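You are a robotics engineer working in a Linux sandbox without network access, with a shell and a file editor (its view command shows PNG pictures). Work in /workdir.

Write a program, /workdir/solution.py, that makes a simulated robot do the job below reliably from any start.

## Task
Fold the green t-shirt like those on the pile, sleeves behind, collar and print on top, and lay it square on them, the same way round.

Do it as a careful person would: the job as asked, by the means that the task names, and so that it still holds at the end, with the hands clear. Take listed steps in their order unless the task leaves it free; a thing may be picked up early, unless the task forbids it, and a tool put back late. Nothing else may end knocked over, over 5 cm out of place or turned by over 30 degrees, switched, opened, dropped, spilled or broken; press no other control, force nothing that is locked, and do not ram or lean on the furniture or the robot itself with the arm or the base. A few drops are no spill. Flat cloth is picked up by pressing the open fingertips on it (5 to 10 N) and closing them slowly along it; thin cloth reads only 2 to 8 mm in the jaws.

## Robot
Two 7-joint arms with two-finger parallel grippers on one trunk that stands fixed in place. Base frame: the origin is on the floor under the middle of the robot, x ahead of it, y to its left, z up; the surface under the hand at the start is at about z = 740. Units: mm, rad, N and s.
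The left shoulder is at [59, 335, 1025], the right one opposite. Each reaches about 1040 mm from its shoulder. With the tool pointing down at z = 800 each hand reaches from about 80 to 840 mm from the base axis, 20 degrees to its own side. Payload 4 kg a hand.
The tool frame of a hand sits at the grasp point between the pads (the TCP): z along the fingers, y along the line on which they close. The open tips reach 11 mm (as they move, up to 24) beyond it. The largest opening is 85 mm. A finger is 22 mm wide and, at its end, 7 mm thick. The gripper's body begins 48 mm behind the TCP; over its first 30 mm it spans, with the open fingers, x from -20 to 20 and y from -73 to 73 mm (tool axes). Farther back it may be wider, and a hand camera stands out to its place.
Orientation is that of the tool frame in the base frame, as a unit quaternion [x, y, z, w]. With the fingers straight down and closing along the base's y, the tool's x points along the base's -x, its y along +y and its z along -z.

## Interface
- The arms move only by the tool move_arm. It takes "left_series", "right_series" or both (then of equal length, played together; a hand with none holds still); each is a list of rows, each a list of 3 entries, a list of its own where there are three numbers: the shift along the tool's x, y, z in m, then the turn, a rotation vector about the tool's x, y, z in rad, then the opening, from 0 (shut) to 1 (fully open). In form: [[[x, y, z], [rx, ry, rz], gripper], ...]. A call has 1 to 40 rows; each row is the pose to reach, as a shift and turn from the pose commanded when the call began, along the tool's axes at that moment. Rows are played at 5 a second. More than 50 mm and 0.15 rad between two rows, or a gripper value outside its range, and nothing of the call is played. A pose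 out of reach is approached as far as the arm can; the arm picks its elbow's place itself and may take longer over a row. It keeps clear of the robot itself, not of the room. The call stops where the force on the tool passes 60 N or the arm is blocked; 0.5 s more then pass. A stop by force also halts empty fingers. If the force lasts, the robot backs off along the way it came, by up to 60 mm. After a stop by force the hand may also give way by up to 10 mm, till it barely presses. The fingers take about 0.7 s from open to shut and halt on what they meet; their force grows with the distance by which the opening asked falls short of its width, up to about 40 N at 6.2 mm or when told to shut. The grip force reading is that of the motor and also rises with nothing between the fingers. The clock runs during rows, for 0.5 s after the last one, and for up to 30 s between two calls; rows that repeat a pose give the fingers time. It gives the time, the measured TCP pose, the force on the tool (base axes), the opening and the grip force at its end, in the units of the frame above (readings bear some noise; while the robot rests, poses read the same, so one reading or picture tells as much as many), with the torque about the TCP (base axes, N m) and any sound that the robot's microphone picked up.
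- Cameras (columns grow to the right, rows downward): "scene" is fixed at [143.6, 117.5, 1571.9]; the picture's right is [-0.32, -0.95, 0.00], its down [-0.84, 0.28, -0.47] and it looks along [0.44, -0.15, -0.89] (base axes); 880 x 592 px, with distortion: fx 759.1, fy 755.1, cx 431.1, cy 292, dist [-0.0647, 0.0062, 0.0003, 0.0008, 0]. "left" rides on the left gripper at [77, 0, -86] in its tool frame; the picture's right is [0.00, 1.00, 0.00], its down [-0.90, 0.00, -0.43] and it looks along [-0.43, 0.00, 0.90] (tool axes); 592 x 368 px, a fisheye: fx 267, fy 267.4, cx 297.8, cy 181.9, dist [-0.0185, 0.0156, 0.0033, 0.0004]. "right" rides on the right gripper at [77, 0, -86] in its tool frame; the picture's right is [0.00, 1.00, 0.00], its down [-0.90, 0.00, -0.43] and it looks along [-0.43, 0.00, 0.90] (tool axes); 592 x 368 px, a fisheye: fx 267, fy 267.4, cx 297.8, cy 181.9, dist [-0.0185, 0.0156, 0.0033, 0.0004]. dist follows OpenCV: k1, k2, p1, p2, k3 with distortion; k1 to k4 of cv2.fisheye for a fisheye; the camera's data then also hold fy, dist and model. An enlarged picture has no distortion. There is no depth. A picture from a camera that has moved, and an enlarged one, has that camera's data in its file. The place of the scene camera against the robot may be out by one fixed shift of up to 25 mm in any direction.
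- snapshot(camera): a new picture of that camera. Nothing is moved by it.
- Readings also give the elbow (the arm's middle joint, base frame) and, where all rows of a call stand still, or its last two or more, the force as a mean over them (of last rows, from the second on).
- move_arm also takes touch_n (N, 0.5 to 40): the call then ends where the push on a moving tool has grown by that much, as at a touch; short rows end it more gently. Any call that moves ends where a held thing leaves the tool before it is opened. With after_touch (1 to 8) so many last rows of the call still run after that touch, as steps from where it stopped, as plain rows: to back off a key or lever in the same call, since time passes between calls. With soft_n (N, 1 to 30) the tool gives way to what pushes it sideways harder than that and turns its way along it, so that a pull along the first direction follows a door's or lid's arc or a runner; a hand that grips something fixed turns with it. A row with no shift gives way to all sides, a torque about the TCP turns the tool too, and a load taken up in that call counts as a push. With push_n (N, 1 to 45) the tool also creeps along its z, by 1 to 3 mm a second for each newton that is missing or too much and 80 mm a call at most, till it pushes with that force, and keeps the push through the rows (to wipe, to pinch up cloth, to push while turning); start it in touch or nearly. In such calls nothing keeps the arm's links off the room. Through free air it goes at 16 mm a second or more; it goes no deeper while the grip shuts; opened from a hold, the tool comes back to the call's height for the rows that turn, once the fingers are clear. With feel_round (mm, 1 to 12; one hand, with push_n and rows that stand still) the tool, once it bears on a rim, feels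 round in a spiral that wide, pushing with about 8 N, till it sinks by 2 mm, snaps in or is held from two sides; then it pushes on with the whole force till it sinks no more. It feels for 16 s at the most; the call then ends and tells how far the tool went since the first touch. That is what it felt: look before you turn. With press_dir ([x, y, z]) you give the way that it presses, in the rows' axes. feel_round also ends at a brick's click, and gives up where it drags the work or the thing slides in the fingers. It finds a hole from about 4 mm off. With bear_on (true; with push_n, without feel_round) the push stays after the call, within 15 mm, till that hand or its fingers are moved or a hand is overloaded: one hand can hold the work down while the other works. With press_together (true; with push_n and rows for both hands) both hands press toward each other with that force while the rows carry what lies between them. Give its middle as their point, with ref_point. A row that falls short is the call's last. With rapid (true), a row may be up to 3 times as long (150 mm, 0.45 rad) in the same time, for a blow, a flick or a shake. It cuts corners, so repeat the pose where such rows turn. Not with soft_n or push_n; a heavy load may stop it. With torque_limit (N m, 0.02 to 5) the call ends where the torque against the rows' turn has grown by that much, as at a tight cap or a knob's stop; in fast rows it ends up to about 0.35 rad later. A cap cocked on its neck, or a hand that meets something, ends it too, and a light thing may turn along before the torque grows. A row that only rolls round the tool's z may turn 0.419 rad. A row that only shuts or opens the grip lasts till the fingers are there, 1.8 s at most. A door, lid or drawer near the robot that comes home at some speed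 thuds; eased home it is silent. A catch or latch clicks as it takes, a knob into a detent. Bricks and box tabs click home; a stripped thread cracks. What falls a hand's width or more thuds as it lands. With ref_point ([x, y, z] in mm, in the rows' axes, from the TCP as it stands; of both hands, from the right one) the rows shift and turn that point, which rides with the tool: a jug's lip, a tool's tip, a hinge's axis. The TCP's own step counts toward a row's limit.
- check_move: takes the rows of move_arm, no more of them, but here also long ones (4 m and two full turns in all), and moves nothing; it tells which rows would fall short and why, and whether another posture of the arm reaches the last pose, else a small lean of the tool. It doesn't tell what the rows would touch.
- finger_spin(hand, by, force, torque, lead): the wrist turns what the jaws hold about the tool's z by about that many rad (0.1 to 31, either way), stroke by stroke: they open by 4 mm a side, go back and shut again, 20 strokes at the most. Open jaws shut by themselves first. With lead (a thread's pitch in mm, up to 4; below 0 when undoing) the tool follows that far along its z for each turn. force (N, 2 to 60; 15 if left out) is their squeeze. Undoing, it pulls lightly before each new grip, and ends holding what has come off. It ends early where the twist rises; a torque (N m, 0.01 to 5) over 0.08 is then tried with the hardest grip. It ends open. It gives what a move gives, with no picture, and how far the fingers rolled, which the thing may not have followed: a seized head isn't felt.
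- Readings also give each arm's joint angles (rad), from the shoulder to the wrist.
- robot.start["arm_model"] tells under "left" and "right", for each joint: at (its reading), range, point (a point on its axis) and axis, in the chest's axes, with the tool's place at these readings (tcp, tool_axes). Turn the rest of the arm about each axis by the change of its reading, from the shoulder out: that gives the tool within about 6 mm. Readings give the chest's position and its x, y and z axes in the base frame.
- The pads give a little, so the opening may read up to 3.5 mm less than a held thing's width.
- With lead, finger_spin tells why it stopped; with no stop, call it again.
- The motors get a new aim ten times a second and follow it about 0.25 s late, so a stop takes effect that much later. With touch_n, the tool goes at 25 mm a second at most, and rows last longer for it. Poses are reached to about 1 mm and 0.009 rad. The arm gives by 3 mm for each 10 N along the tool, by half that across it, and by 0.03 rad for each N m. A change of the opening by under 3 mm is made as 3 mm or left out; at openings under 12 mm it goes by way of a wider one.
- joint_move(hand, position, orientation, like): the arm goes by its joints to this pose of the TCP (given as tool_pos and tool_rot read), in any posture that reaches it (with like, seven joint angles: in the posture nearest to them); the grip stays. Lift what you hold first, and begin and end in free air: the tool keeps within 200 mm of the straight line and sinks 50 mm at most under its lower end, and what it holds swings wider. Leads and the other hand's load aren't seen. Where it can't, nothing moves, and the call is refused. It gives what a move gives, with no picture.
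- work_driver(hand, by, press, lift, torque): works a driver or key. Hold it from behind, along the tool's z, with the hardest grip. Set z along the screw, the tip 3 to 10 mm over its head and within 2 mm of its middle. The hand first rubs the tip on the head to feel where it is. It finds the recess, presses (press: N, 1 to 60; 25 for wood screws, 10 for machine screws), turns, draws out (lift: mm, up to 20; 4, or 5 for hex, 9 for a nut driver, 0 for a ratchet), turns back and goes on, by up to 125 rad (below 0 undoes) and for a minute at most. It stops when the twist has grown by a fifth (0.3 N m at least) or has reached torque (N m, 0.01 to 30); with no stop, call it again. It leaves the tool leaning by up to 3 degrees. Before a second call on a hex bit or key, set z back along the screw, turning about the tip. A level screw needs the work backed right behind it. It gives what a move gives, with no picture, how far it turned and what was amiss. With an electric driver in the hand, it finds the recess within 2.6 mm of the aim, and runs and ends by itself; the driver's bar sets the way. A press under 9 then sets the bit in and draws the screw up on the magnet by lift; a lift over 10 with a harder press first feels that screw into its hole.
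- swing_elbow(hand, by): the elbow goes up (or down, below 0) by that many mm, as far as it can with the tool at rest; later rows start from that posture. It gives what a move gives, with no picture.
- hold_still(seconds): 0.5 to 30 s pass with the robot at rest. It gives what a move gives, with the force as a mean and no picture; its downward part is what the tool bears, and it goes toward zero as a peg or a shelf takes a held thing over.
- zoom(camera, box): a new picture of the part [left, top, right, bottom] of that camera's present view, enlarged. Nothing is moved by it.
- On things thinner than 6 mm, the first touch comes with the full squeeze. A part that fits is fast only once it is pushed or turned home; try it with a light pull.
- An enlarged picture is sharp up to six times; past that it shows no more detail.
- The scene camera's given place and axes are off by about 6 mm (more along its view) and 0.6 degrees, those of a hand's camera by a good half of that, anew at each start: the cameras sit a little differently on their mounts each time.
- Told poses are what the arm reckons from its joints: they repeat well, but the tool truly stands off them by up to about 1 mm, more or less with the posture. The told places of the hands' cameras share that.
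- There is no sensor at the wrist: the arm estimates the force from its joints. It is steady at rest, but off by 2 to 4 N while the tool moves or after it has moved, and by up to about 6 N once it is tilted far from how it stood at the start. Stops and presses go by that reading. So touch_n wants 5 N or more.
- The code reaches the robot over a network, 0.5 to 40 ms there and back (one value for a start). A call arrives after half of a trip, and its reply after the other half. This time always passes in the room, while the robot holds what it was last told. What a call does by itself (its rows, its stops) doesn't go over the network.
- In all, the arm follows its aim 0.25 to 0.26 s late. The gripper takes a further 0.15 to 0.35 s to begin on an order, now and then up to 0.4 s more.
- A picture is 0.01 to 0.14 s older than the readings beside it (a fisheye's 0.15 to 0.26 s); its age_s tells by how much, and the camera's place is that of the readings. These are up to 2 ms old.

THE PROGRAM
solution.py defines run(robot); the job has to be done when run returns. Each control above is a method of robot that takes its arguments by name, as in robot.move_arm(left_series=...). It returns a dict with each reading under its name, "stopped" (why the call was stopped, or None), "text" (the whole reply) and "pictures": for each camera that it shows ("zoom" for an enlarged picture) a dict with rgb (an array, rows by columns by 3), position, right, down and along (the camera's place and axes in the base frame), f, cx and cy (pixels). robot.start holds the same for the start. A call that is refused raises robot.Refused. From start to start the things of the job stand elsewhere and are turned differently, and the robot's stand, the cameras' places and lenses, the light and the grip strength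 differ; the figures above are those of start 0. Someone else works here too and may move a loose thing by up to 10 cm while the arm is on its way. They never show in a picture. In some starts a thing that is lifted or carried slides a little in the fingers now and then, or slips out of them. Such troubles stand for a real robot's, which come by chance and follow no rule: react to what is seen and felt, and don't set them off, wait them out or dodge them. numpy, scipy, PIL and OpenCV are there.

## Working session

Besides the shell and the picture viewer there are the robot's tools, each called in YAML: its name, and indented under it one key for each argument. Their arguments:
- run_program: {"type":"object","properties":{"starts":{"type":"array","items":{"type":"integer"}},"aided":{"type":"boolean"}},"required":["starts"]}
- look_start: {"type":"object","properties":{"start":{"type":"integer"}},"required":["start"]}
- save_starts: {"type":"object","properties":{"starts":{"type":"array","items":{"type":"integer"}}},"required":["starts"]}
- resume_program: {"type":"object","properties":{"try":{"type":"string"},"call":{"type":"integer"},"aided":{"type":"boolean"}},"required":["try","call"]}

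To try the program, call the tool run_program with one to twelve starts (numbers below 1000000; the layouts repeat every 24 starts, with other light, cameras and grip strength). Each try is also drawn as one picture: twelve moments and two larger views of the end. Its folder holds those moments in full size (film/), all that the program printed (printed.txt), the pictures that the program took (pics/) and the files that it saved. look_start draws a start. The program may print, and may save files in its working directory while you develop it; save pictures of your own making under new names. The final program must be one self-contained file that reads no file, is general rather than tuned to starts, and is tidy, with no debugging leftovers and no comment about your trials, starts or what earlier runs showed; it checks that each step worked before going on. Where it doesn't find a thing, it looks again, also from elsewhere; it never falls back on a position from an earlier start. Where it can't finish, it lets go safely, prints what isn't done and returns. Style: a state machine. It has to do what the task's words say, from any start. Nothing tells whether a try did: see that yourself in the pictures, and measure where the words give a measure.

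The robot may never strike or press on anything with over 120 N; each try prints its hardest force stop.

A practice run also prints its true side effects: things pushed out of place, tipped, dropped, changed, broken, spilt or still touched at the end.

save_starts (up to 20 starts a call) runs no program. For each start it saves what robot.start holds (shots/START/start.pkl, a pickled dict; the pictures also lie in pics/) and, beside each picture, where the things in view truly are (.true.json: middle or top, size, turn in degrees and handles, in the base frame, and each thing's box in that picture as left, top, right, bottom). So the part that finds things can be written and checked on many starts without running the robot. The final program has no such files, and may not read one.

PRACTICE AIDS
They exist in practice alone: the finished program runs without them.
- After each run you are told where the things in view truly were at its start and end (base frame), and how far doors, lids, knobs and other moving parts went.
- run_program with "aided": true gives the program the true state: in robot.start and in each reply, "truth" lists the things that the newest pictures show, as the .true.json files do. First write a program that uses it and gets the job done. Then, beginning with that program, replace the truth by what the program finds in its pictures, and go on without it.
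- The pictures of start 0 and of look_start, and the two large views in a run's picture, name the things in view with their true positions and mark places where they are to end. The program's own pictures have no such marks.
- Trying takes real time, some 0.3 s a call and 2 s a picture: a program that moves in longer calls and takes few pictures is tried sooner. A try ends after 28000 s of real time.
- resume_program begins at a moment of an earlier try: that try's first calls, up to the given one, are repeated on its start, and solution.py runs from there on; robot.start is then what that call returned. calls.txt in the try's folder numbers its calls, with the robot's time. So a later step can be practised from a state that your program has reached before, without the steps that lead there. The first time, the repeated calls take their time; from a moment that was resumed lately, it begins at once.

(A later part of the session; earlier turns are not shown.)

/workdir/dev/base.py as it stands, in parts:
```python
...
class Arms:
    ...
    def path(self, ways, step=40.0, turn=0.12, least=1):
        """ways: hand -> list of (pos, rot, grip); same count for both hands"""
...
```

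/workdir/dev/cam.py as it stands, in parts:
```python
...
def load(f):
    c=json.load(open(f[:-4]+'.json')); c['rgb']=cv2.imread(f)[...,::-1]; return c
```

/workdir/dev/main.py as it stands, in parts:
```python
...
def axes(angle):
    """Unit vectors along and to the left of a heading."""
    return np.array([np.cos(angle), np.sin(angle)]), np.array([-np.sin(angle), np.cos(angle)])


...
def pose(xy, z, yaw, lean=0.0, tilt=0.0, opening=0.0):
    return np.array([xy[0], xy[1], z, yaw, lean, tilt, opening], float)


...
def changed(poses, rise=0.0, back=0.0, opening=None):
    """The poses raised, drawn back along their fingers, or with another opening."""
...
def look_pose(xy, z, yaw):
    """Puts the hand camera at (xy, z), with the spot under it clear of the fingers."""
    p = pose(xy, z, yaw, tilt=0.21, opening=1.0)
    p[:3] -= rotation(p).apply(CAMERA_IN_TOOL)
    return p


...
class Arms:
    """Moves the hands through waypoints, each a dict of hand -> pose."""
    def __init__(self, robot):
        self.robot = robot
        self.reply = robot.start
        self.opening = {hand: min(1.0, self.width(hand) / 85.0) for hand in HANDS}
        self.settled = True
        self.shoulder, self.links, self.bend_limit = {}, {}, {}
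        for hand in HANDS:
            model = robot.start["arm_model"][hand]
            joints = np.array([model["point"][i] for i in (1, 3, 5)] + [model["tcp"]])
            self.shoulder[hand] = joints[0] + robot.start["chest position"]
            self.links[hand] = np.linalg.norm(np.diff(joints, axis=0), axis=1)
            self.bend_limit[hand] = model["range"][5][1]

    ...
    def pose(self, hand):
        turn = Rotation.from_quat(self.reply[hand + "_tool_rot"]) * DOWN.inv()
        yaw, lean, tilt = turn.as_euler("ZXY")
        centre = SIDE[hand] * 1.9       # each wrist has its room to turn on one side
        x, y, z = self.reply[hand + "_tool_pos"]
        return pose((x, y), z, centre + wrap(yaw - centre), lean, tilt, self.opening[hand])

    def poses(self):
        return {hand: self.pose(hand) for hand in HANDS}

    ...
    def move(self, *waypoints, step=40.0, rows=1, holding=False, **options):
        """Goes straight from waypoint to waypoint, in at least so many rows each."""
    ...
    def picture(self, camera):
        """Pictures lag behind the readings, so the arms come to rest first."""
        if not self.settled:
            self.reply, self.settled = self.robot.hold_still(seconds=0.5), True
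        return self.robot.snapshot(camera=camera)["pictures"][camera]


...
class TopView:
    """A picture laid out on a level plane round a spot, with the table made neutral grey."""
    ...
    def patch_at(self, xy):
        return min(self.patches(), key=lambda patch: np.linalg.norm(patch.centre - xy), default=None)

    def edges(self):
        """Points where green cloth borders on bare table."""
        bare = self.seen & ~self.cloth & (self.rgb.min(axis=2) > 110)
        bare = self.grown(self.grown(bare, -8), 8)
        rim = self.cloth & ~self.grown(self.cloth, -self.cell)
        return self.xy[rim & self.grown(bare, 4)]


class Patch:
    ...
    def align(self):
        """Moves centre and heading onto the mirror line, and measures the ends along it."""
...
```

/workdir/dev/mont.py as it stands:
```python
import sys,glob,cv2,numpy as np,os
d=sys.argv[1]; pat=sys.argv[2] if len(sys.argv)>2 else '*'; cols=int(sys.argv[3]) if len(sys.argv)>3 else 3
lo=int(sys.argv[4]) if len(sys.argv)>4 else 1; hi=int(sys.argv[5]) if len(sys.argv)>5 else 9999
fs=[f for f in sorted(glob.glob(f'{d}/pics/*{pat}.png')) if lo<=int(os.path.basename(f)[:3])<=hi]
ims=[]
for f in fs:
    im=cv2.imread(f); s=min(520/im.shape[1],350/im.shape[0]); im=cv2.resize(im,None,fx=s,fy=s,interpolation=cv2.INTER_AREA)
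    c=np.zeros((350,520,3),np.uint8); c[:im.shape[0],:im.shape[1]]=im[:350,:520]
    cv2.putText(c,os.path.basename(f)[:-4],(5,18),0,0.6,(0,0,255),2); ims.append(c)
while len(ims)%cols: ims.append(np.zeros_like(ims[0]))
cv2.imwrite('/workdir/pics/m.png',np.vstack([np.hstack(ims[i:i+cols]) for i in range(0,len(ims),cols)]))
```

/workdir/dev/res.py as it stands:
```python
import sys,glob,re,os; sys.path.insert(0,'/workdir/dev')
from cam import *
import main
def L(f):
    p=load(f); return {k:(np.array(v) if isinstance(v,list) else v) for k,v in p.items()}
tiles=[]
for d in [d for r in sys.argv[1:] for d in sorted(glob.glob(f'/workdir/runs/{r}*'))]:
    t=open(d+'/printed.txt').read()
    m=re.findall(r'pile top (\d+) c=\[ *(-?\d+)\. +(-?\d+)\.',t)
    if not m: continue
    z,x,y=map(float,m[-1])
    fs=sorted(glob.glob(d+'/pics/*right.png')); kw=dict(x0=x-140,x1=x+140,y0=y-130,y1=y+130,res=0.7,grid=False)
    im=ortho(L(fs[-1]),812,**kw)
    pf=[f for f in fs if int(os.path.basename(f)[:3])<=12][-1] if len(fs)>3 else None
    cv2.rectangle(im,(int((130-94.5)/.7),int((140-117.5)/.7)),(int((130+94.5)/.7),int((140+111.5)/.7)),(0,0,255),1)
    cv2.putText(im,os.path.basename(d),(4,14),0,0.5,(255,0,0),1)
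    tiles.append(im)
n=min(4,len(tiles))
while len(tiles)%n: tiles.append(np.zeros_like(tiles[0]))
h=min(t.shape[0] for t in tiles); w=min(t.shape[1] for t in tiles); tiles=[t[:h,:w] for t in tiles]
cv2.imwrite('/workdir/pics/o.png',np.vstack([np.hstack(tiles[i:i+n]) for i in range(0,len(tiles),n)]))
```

```bash
cd /workdir; python3 dev/res.py 010; python3 - <<'E'
import cv2,glob,numpy as np
o=cv2.imread('/workdir/pics/o.png')
zs=[]
for d in sorted(glob.glob('/workdir/runs/010*')):
    f=sorted(glob.glob(d+'/pics/*zoom*.png'))
    print(f)
    if f:
        z=cv2.imread(f[-1]); zs.append(cv2.resize(z,(o.shape[1]//3,int(z.shape[0]*o.shape[1]/3/z.shape[1]))))
z=np.hstack(zs); 
cv2.imwrite('/workdir/pics/o.png',np.vstack([o[:,:z.shape[1]],z]))
E
head -12 runs/010_start0/printed.txt | cut -c1-300; tail -4 runs/010_start0/log.txt
```

```text
['/workdir/runs/010_start0/pics/194_zoom.png']
['/workdir/runs/010_start13/pics/063_zoom.png']
['/workdir/runs/010_start7/pics/060_zoom.png']
/workdir/runs/010_start0
#10 pile top 798 c=[ 418. -447.] h=1.6 L=222 [-108,114] asym=0.9 emb=[-2, 2] sides=[[-86, 86], [-89, 89], [-90, 91], [-92, 92], [-92, 92]]
shirt c=[526. -51.] h=1.4 L=446 [-224,222] asym=0.8 emb=[102, 1] sides=[[-165, 165], [-164, 164], [-165, 164], [-247, 245], [-177, 178]] true hem/sleeves [[-224, 172, 742], [-225, -161, 742], [120, -247, 742], [122, 256, 743]] neck [209, 4, 742] top 749
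plan (array([520.,  30.]), 0.9) tilt 0.0 fold 89.4
#27 strip c=[523.  35.] h=50.2 L=446 [-217,229] asym=3.4 emb=[112, 6] sides=[[-86, 88], [-89, 88], [-92, 89], [-91, 90], [-84, 92]] true hem/sleeves [[-214, 15, 742], [-214, -25, 742], [111, 56, 741], [128, -52, 753]] neck [211, 2, 742] top 771
#36 strip c=[523.  35.] h=50.2 L=446 [-217,229] asym=3.4 emb=[112, 7] sides=[[-86, 88], [-89, 88], [-92, 89], [-91, 90], [-84, 92]] true hem/sleeves [[-213, 15, 742], [-214, -25, 742], [112, 56, 741], [129, -52, 753]] neck [211, 2, 742] top 771
#45 strip c=[523.  35.] h=50.2 L=446 [-217,229] asym=3.4 emb=[112, 7] sides=[[-86, 88], [-89, 88], [-92, 89], [-90, 90], [-84, 92]] true hem/sleeves [[-213, 15, 742], [-213, -25, 742], [112, 56, 741], [129, -52, 753]] neck [211, 2, 742] top 771
#54 strip c=[523.  35.] h=50.3 L=446 [-217,229] asym=3.3 emb=[112, 6] sides=[[-86, 88], [-89, 88], [-92, 89], [-90, 90], [-84, 91]] true hem/sleeves [[-214, 15, 742], [-214, -25, 742], [111, 56, 741], [128, -53, 753]] neck [211, 2, 742] top 771
#63 strip c=[523.  35.] h=50.2 L=446 [-217,228] asym=3.4 emb=[112, 7] sides=[[-86, 88], [-89, 88], [-92, 89], [-91, 90], [-85, 92]] true hem/sleeves [[-214, 15, 742], [-214, -24, 742], [111, 56, 741], [128, -52, 753]] neck [211, 3, 742] top 771
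#72 strip c=[523.  35.] h=50.2 L=446 [-217,229] asym=3.4 emb=[112, 6] sides=[[-86, 88], [-89, 88], [-92, 89], [-91, 90], [-84, 92]] true hem/sleeves [[-214, 15, 742], [-214, -25, 742], [111, 56, 741], [128, -52, 753]] neck [211, 2, 742] top 771
#81 strip c=[523.  35.] h=50.2 L=446 [-217,229] asym=3.4 emb=[112, 6] sides=[[-86, 88], [-89, 88], [-92, 89], [-90, 90], [-85, 92]] true hem/sleeves [[-214, 15, 742], [-214, -24, 742], [111, 56, 741], [128, -52, 753]] neck [211, 2, 742] top 771
#90 strip c=[523.  35.] h=50.2 L=446 [-217,229] asym=3.4 emb=[112, 7] sides=[[-86, 88], [-89, 88], [-92, 89], [-91, 90], [-85, 92]] true hem/sleeves [[-214, 15, 742], [-214, -24, 742], [111, 56, 741], [128, -52, 753]] neck [211, 3, 742] top 771
== verify
156 t=279.6 real=738 stop=None l p=[ 432.  214. 1041.] F=[ 0. -1.  0.] w=29.5 g=0 | r p=[ 317. -526.  939.] F=[ 0.  2. -1.] w=29.5 g=0 
157 t=281.9 real=740 stop=None l p=[ 433.  214. 1040.] F=[0. 0. 1.] w=29.5 g=0 | r p=[ 420. -505. 1039.] F=[-0.  0.  0.] w=84.8 g=0 
161 t=286.5 real=747 stop=None l p=[ 413. -212.  823.] F=[-2. -0.  1.] w=85.3 g=0 | r p=[ 420. -505. 1039.] F=[0. 0. 0.] w=84.8 g=0 
```

View /workdir/pics/o.png

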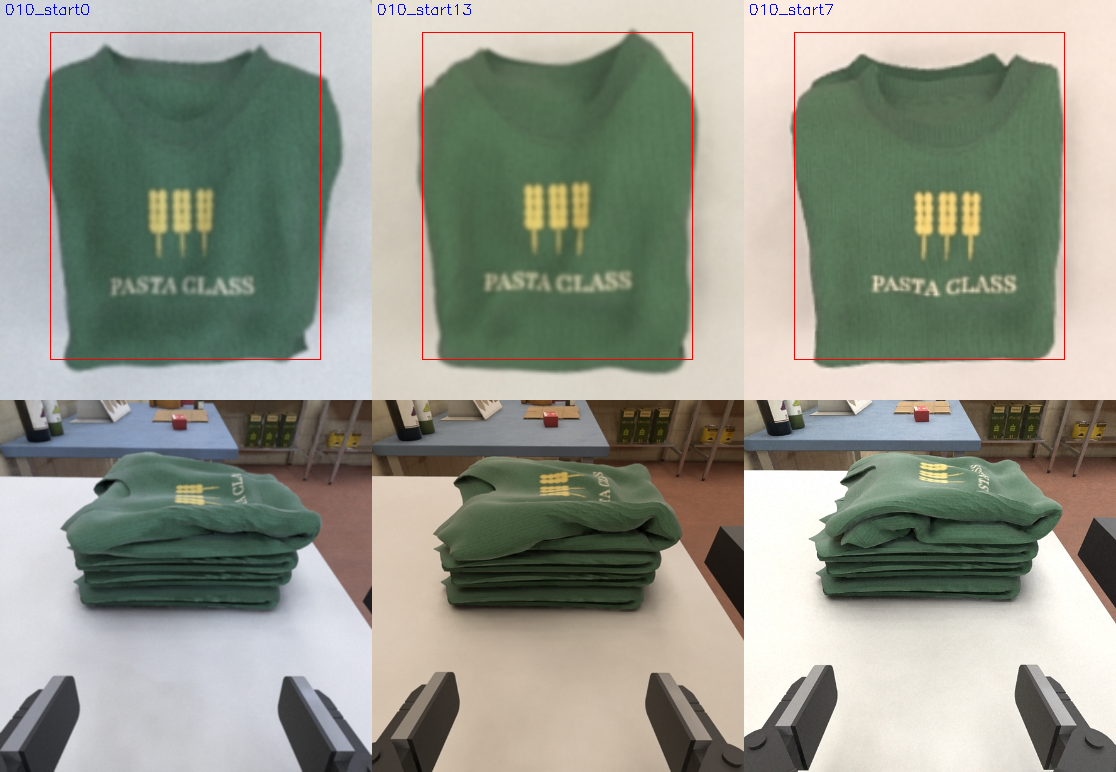

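```bash
cd /workdir; cat > dev/xp.py <<'E'

# ======== experiment helpers
import pickle as _pk
def setup(robot, start):
    s0 = _pk.load(open("/workdir/shots/%d/start.pkl" % start, "rb"))
    class W:
        Refused = robot.Refused; start = dict(s0, **{k: v for k, v in robot.start.items() if k != "arm_model"}); truth = robot.start.get("truth")
        def __getattr__(s, name):
            def call(**kw):
                r = getattr(robot, name)(**kw)
                if r.get("truth"): W.truth = r["truth"]
                return r
            return call
    w = W(); return w, Arms(w)
def tr(w):
    for t in w.truth or []:
        if t["name"] == "green t-shirt": return {k: t[k] for k in ("centre", "own_corners", "neck", "top_z")}
E
cat > dev/e6.py <<'E'
def run(robot):
    w, A = setup(robot, 13)
    c = np.array([408, -350.])
    side = pose(c + [0, 235], 823, np.pi / 2, 0, 1.25, 1.0)
    A.move(changed({"left": side}, rise=120), {"left": side}); A.picture("left"); w.zoom(camera="left", box=[150, 60, 450, 250]); print(tr(w))
    for dx in (-80, -30, 20, 70):
        p = {"right": pose(c + [dx, 0], 885, -np.pi, opening=1.0)}
        A.move(p, changed(p, rise=-45))
        A.move(A.poses() and {"right": A.pose("right")}, rows=6, push_n=10)
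        print(A.pose("right")[:3].round(), A.reply["right_ft_force"])
        A.move(p)
        A.picture("left"); w.zoom(camera="left", box=[150, 60, 450, 250]); print(tr(w))
E
cat dev/main.py dev/xp.py dev/e6.py > solution.py
```

```text
(no output)
```

resume_program:
  try: "010_start13"
  call: 46
  aided: true

```text
start 13: the program ran to its end; ended at 123 s after 28 calls; force stops 0; side effects: none; picture: runs/011_start13/film.png
truly, at the start (base frame, mm): green t-shirt middle [507.0, 91.0, 742.0], its own corners (two of the hem, then the upper outer ends) [[270.0, 250.0, 742.0], [282.0, -83.0, 742.0], [631.0, -157.0, 743.0], [613.0, 348.0, 743.0]], the middle of its top edge [710.0, 99.0, 742.0], 100% lying open; folded green t-shirt middle [421.0, -349.0, 792.0], turned -90.0 degrees; folded green t-shirt middle [427.0, -355.0, 771.0], turned -89.0 degrees; folded green t-shirt middle [430.0, -350.0, 750.0], turned -91.0 degrees
truly, at the end (base frame, mm): green t-shirt middle [403.0, -347.0, 815.0], its own corners (two of the hem, then the upper outer ends) [[496.0, -327.0, 811.0], [490.0, -369.0, 812.0], [465.0, -316.0, 810.0], [457.0, -381.0, 826.0]], the middle of its top edge [515.0, -349.0, 804.0], 26% lying open; folded green t-shirt middle [421.0, -349.0, 792.0], turned -90.0 degrees; folded green t-shirt middle [427.0, -355.0, 771.0], turned -89.0 degrees; folded green t-shirt middle [430.0, -350.0, 750.0], turned -91.0 degrees
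{'centre': [403.0, -347.0, 818.0], 'own_corners': [[488.0, -329.0, 822.0], [487.0, -370.0, 814.0], [464.0, -318.0, 815.0], [457.0, -381.0, 833.0]], 'neck': [513.0, -349.0, 807.0], 'top_z': 844.0}
[ 329. -350.  822.] [-0.7, 1.0, 4.9]
{'centre': [403.0, -347.0, 818.0], 'own_corners': [[488.0, -329.0, 822.0], [487.0, -370.0, 814.0], [464.0, -318.0, 815.0], [457.0, -381.0, 833.0]], 'neck': [512.0, -349.0, 807.0], 'top_z': 843.0}
[ 379. -350.  822.] [-0.2, 1.1, 5.9]
{'centre': [402.0, -347.0, 817.0], 'own_corners': [[488.0, -329.0, 822.0], [487.0, -370.0, 814.0], [464.0, -318.0, 815.0], [456.0, -381.0, 833.0]], 'neck': [512.0, -349.0, 806.0], 'top_z': 843.0}
[ 429. -350.  823.] [-0.7, 0.7, 5.7]
{'centre': [402.0, -347.0, 816.0], 'own_corners': [[491.0, -329.0, 819.0], [489.0, -369.0, 812.0], [465.0, -317.0, 812.0], [456.0, -381.0, 829.0]], 'neck': [513.0, -350.0, 805.0], 'top_z': 842.0}
[ 478. -350.  825.] [1.2, 0.3, 4.9]
{'centre': [403.0, -347.0, 815.0], 'own_corners': [[496.0, -327.0, 811.0], [490.0, -369.0, 812.0], [465.0, -316.0, 810.0], [457.0, -381.0, 826.0]], 'neck': [515.0, -349.0, 804.0], 'top_z': 842.0}
```

```bash
cd /workdir; python3 dev/mont.py runs/011_start13 zoom 3 1 999; ls runs/011_start13/pics | tr '\n' ' '
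```

```text
059_right.json 059_right.png 063_left.json 063_left.png 064_zoom.json 064_zoom.png 070_left.json 070_left.png 071_zoom.json 071_zoom.png 077_left.json 077_left.png 078_zoom.json 078_zoom.png 084_left.json 084_left.png 085_zoom.json 085_zoom.png 091_left.json 091_left.png 092_zoom.json 092_zoom.png 
```

View /workdir/pics/m.png

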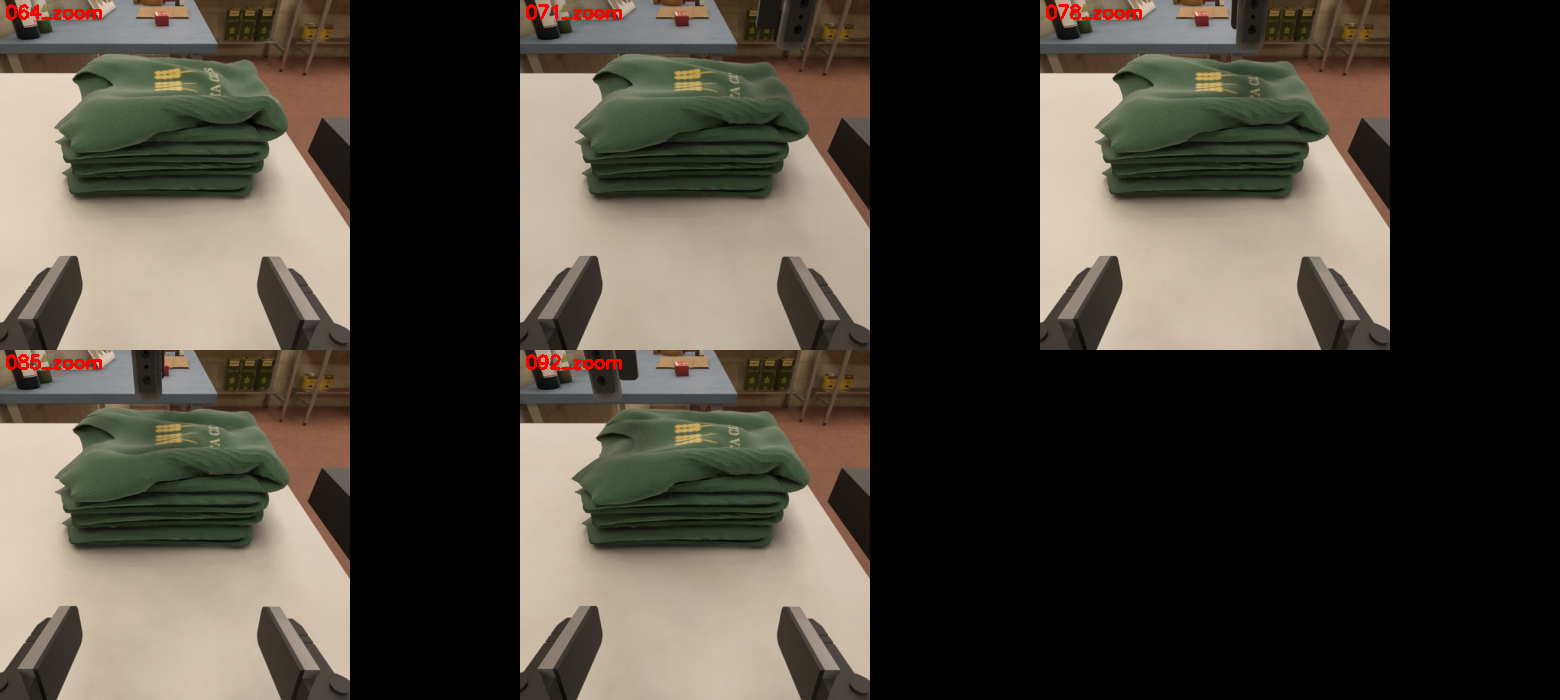

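```bash
cd /workdir; cat > dev/e7.py <<'E'
def run(robot):
    w, A = setup(robot, 13)
    c = np.array([578, 32.]); h = np.radians(34); u, v = axes(h)
    A.move({"right": pose((430, -430), 1040, -np.pi / 2, opening=1.0)})
    side = pose(c + 60 * u + 230 * v, 800, h + np.pi / 2, 0, 1.15, 1.0)
    A.move(changed({"left": side}, rise=120), {"left": side})
    def look():
        A.picture("left"); w.zoom(camera="left", box=[120, 40, 470, 230]); print(tr(w))
    look()
    for a, b in ((150, -30), (100, -30), (50, -30), (150, 35), (100, 35), (50, 35)):
        p = {"right": pose(c + a * u + b * v, 820, h - np.pi, opening=1.0)}
        A.move(p, changed(p, rise=-55))
        A.move({"right": A.pose("right")}, rows=4, push_n=10)
        print(A.pose("right")[:3].round(), A.reply["right_ft_force"])
        A.move(p)
        if a == 50: A.move(changed(p, rise=60)); look()
E
cat dev/main.py dev/xp.py dev/e7.py > solution.py
```

```text
(no output)
```

resume_program:
  try: "010_start13"
  call: 31
  aided: true

```text
start 13: the program crashed; ended at 74 s after 6 calls; force stops 0; side effects: none; picture: runs/012_start13/film.png
truly, at the start (base frame, mm): green t-shirt middle [507.0, 91.0, 742.0], its own corners (two of the hem, then the upper outer ends) [[270.0, 250.0, 742.0], [282.0, -83.0, 742.0], [631.0, -157.0, 743.0], [613.0, 348.0, 743.0]], the middle of its top edge [710.0, 99.0, 742.0], 100% lying open; folded green t-shirt middle [421.0, -349.0, 792.0], turned -90.0 degrees; folded green t-shirt middle [427.0, -355.0, 771.0], turned -89.0 degrees; folded green t-shirt middle [430.0, -350.0, 750.0], turned -91.0 degrees
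truly, at the end (base frame, mm): green t-shirt middle [593.0, 43.0, 747.0], its own corners (two of the hem, then the upper outer ends) [[389.0, -69.0, 742.0], [414.0, -95.0, 742.0], [646.0, 153.0, 741.0], [713.0, 61.0, 745.0]], the middle of its top edge [757.0, 153.0, 742.0], 51% lying open
{'centre': [593.0, 43.0, 747.0], 'own_corners': [[389.0, -69.0, 742.0], [414.0, -95.0, 742.0], [646.0, 153.0, 741.0], [713.0, 61.0, 745.0]], 'neck': [757.0, 153.0, 742.0], 'top_z': 767.0}
Traceback (most recent call last):
  File "solution.py", line 594, in run
    A.move(p, changed(p, rise=-55))
    ~~~~~~^^^^^^^^^^^^^^^^^^^^^^^^^
  File "solution.py", line 164, in move
    raise Trouble("a move ended early (%s)" % (self.reply["stopped"] or "out of reach"))
<run_path>.Trouble: a move ended early (out of reach)
```

```bash
cd /workdir; python3 dev/mont.py runs/012_start13 '[tm]' 3 30 999
```

```text
(no output)
```

View /workdir/pics/m.png

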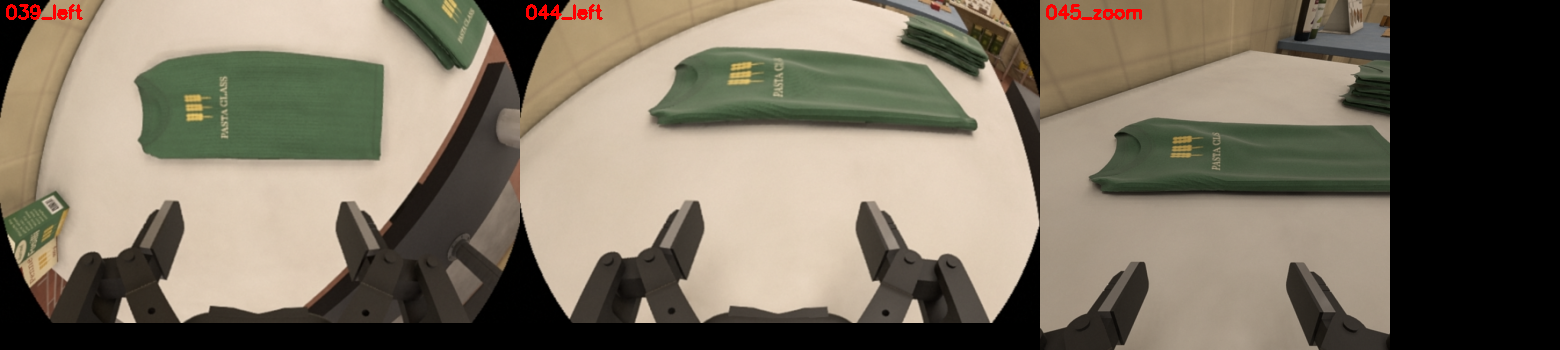

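```bash
cd /workdir; cat > dev/e7.py <<'E'
def run(robot):
    w, A = setup(robot, 13)
    c = np.array([578, 32.]); h = np.radians(34); u, v = axes(h)
    A.move({"right": pose((430, -430), 1040, -np.pi / 2, opening=1.0)})
    side = pose(c + 30 * u + 230 * v, 800, h + np.pi / 2, 0, 1.15, 1.0)
    def look():
        A.move(changed({"left": side}, rise=120), {"left": side})
        A.picture("left"); w.zoom(camera="left", box=[120, 40, 470, 230]); print(tr(w))
        A.move(changed({"left": side}, rise=120))
    for b in (-76, 74):
      for a in (130, 90, 5, -35):
        p = {"left": pose(c + a * u + b * v, 800, h + np.pi / 2, opening=1.0)}
        A.move(p, changed(p, rise=-43))
        A.move({"left": A.pose("left")}, rows=4, push_n=10)
        print(A.pose("left")[:3].round(), A.reply["left_ft_force"])
        A.move(p)
      look()
    A.move({"left": look_pose(c, 749 + 380, h + np.pi / 2)}); A.picture("left")
E
cat dev/main.py dev/xp.py dev/e7.py > solution.py
```

```text
(no output)
```

resume_program:
  try: "010_start13"
  call: 31
  aided: true

```text
start 13: the program ran to its end; ended at 112 s after 38 calls; force stops 0; side effects: none; picture: runs/013_start13/film.png
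truly, at the start (base frame, mm): green t-shirt middle [507.0, 91.0, 742.0], its own corners (two of the hem, then the upper outer ends) [[270.0, 250.0, 742.0], [282.0, -83.0, 742.0], [631.0, -157.0, 743.0], [613.0, 348.0, 743.0]], the middle of its top edge [710.0, 99.0, 742.0], 100% lying open; folded green t-shirt middle [421.0, -349.0, 792.0], turned -90.0 degrees; folded green t-shirt middle [427.0, -355.0, 771.0], turned -89.0 degrees; folded green t-shirt middle [430.0, -350.0, 750.0], turned -91.0 degrees
truly, at the end (base frame, mm): green t-shirt middle [595.0, 43.0, 746.0], its own corners (two of the hem, then the upper outer ends) [[391.0, -63.0, 742.0], [417.0, -92.0, 742.0], [648.0, 153.0, 741.0], [714.0, 61.0, 745.0]], the middle of its top edge [760.0, 151.0, 742.0], 52% lying open; folded green t-shirt middle [421.0, -349.0, 792.0], turned -90.0 degrees; folded green t-shirt middle [427.0, -355.0, 771.0], turned -89.0 degrees; folded green t-shirt middle [430.0, -350.0, 750.0], turned -91.0 degrees
[729.  40. 754.] [-2.0, 2.7, 8.5]
[696.  18. 754.] [-1.3, 1.6, 9.0]
[626. -30. 754.] [-2.0, 0.5, 9.1]
[593. -51. 754.] [-2.1, 2.1, 9.7]
{'centre': [595.0, 42.0, 747.0], 'own_corners': [[391.0, -68.0, 742.0], [418.0, -94.0, 742.0], [649.0, 152.0, 741.0], [714.0, 61.0, 745.0]], 'neck': [760.0, 149.0, 742.0], 'top_z': 763.0}
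[645. 166. 755.] [-1.4, 2.0, 9.7]
[613. 144. 755.] [-1.6, 0.5, 8.3]
[542.  95. 754.] [-0.9, 2.2, 10.4]
[509.  74. 754.] [-1.7, 1.3, 10.7]
{'centre': [595.0, 43.0, 746.0], 'own_corners': [[391.0, -63.0, 742.0], [417.0, -92.0, 742.0], [648.0, 153.0, 741.0], [714.0, 61.0, 745.0]], 'neck': [760.0, 151.0, 742.0], 'top_z': 762.0}
```

```bash
cd /workdir; python3 dev/mont.py runs/013_start13 '[tm]' 3 30 999
```

```text
(no output)
```

View /workdir/pics/m.png

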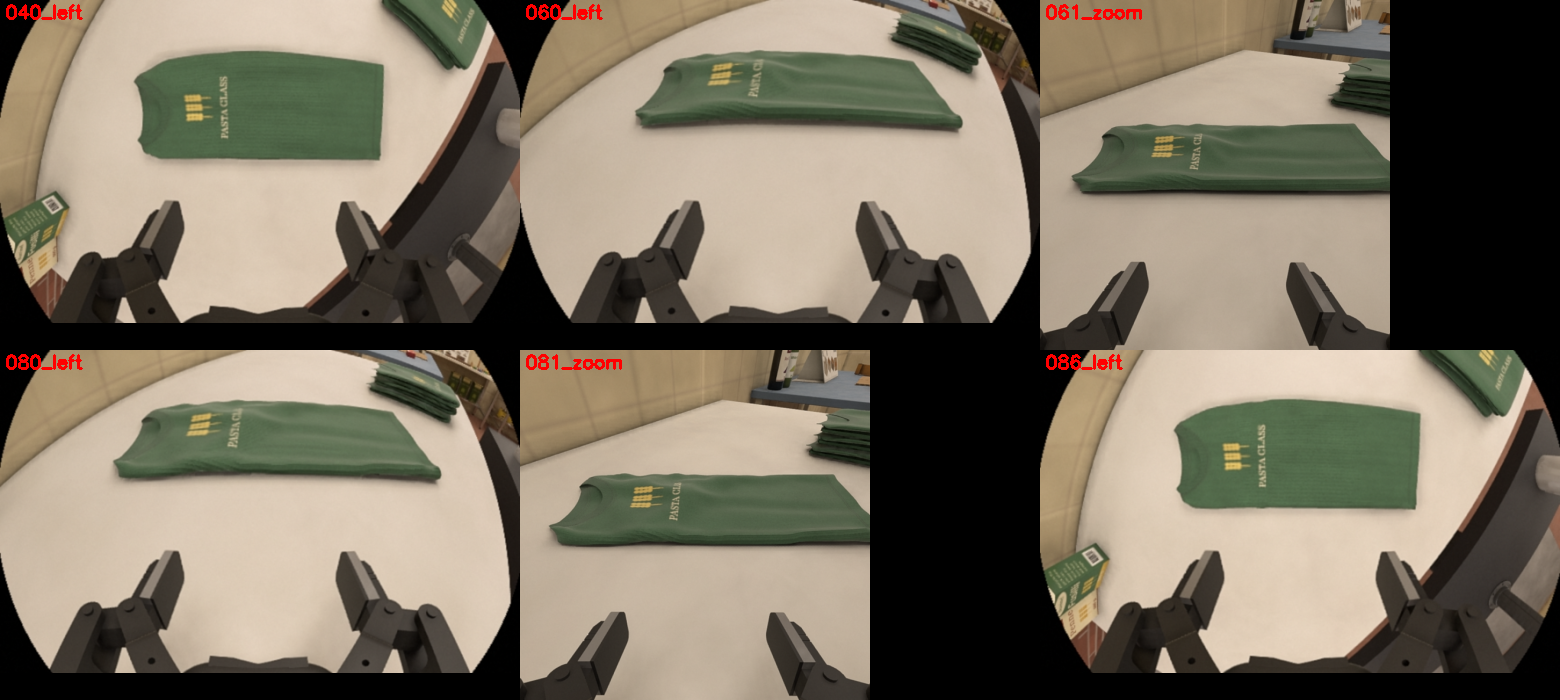

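```bash
cd /workdir; ls runs/010_start0/pics/*.png | head -16 | xargs -n1 basename | tr '\n' ' '; python3 dev/mont.py runs/010_start0 '[t]' 2 17 40
```

```text
000_left.png 000_right.png 000_scene.png 003_right.png 004_right.png 008_right.png 011_right.png 015_right.png 019_left.png 020_right.png 033_left.png 037_left.png 038_right.png 044_left.png 048_left.png 049_right.png 
```

View /workdir/pics/m.png

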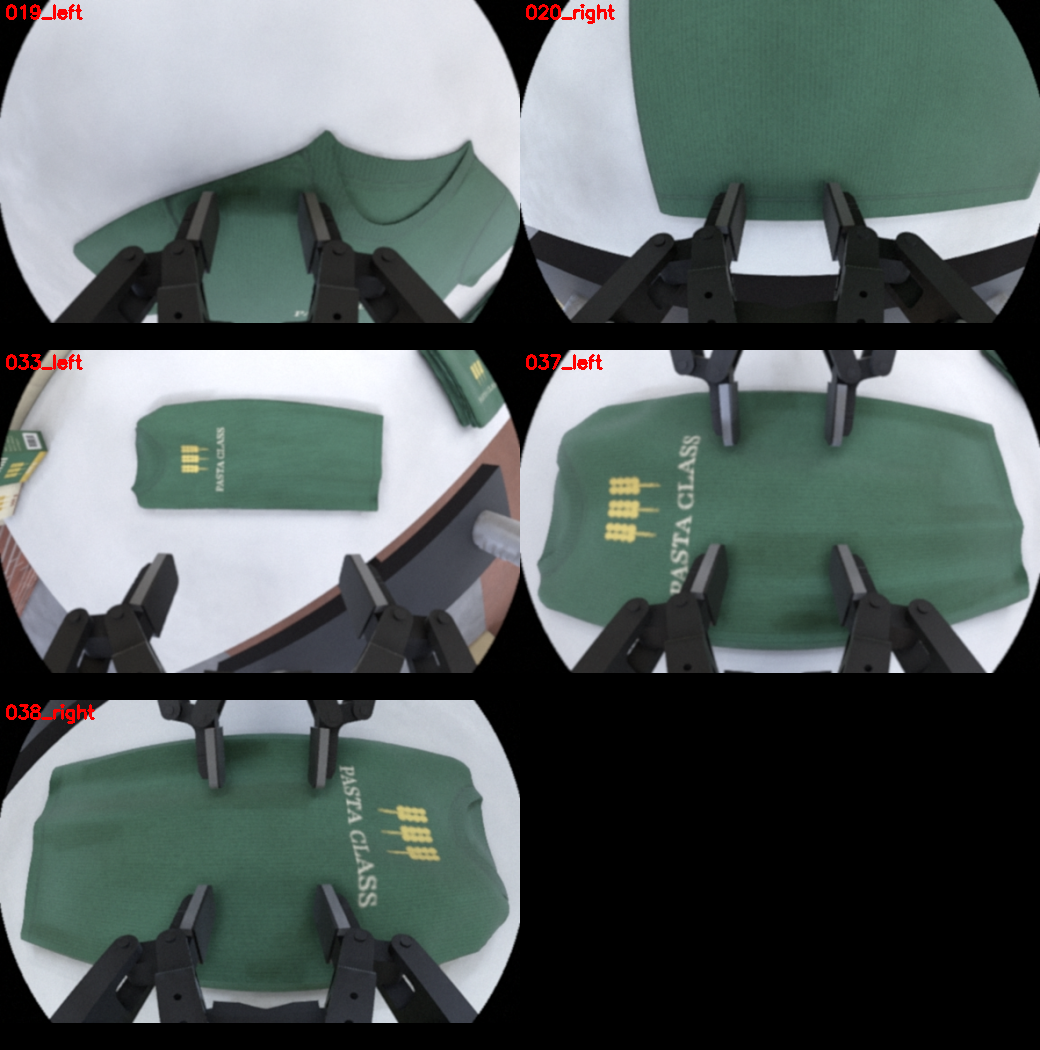

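```bash
cd /workdir; cat > dev/t2.py <<'E'
import sys,glob,os; sys.path.insert(0,'/workdir/dev')
from cam import load
from main import *
def L(f):
    p=load(f); return {k:(np.array(v) if isinstance(v,list) else v) for k,v in p.items()}
for d in sorted(glob.glob('runs/010*'))+['runs/009_start2']:
    fs=[f for f in sorted(glob.glob(d+'/pics/*.png')) if not f.endswith(('scene.png','zoom.png'))]
    P=[L(f) for f in fs]
    i=[k for k,p in enumerate(P) if 1110<p['position'][2]<1145 and 'left' in fs[k] and k>5][0]
    s=TopView(P[i],749,P[i]['position'][:2],300,1.15).patch_at(P[i]['position'][:2]); s.align()
    for z in (744,750,756):
        vs=[TopView(p,z,s.centre,260,1.5) for p in P[i+1:i+3]]
        e=np.vstack([v.edges() for v in vs]); dd=s.tree.query(e)[0]
        print(d,z,len(e),np.percentile(dd,[50,70,80,90]).round(1),[ (v.patch_at(s.centre).emblem-s.emblem).round() for v in vs])
E
python3 dev/t2.py
```

```text
runs/010_start0 744 1049 [10.1 14.7 17.2 21.7] [array([7., 5.]), array([-4.,  7.])]
runs/010_start0 750 1011 [ 5.1  7.3  9.  12.2] [array([2., 2.]), array([-5.,  2.])]
runs/010_start0 756 957 [ 3.1  4.7  6.6 11. ] [array([-2., -1.]), array([-6., -4.])]
runs/010_start13 744 970 [ 5.8  8.9 11.4 17.2] [array([7., 1.]), array([3., 2.])]
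runs/010_start13 750 933 [2.5 6.8 8.  9.3] [array([ 2., -0.]), array([-0., -2.])]
runs/010_start13 756 888 [ 5.7  7.6  8.9 16.2] [array([-3., -2.]), array([-3., -6.])]
runs/010_start7 744 993 [ 4.2  6.2  8.3 11.2] [array([ 5., -1.]), array([-5.,  3.])]
runs/010_start7 750 953 [ 2.9  4.8  8.6 12.5] [array([-0., -2.]), array([-8., -1.])]
runs/010_start7 756 911 [ 7.1 10.4 13.2 19.9] [array([-5., -3.]), array([-10.,  -5.])]
runs/009_start2 744 966 [ 5.5  7.4  8.7 10.1] [array([5., 0.]), array([10., 12.])]
runs/009_start2 750 924 [2.4 3.4 4.1 6.8] [array([ 0., -1.]), array([8., 7.])]
runs/009_start2 756 881 [ 7.   8.8  9.9 12.9] [array([-5., -3.]), array([5., 2.])]
```

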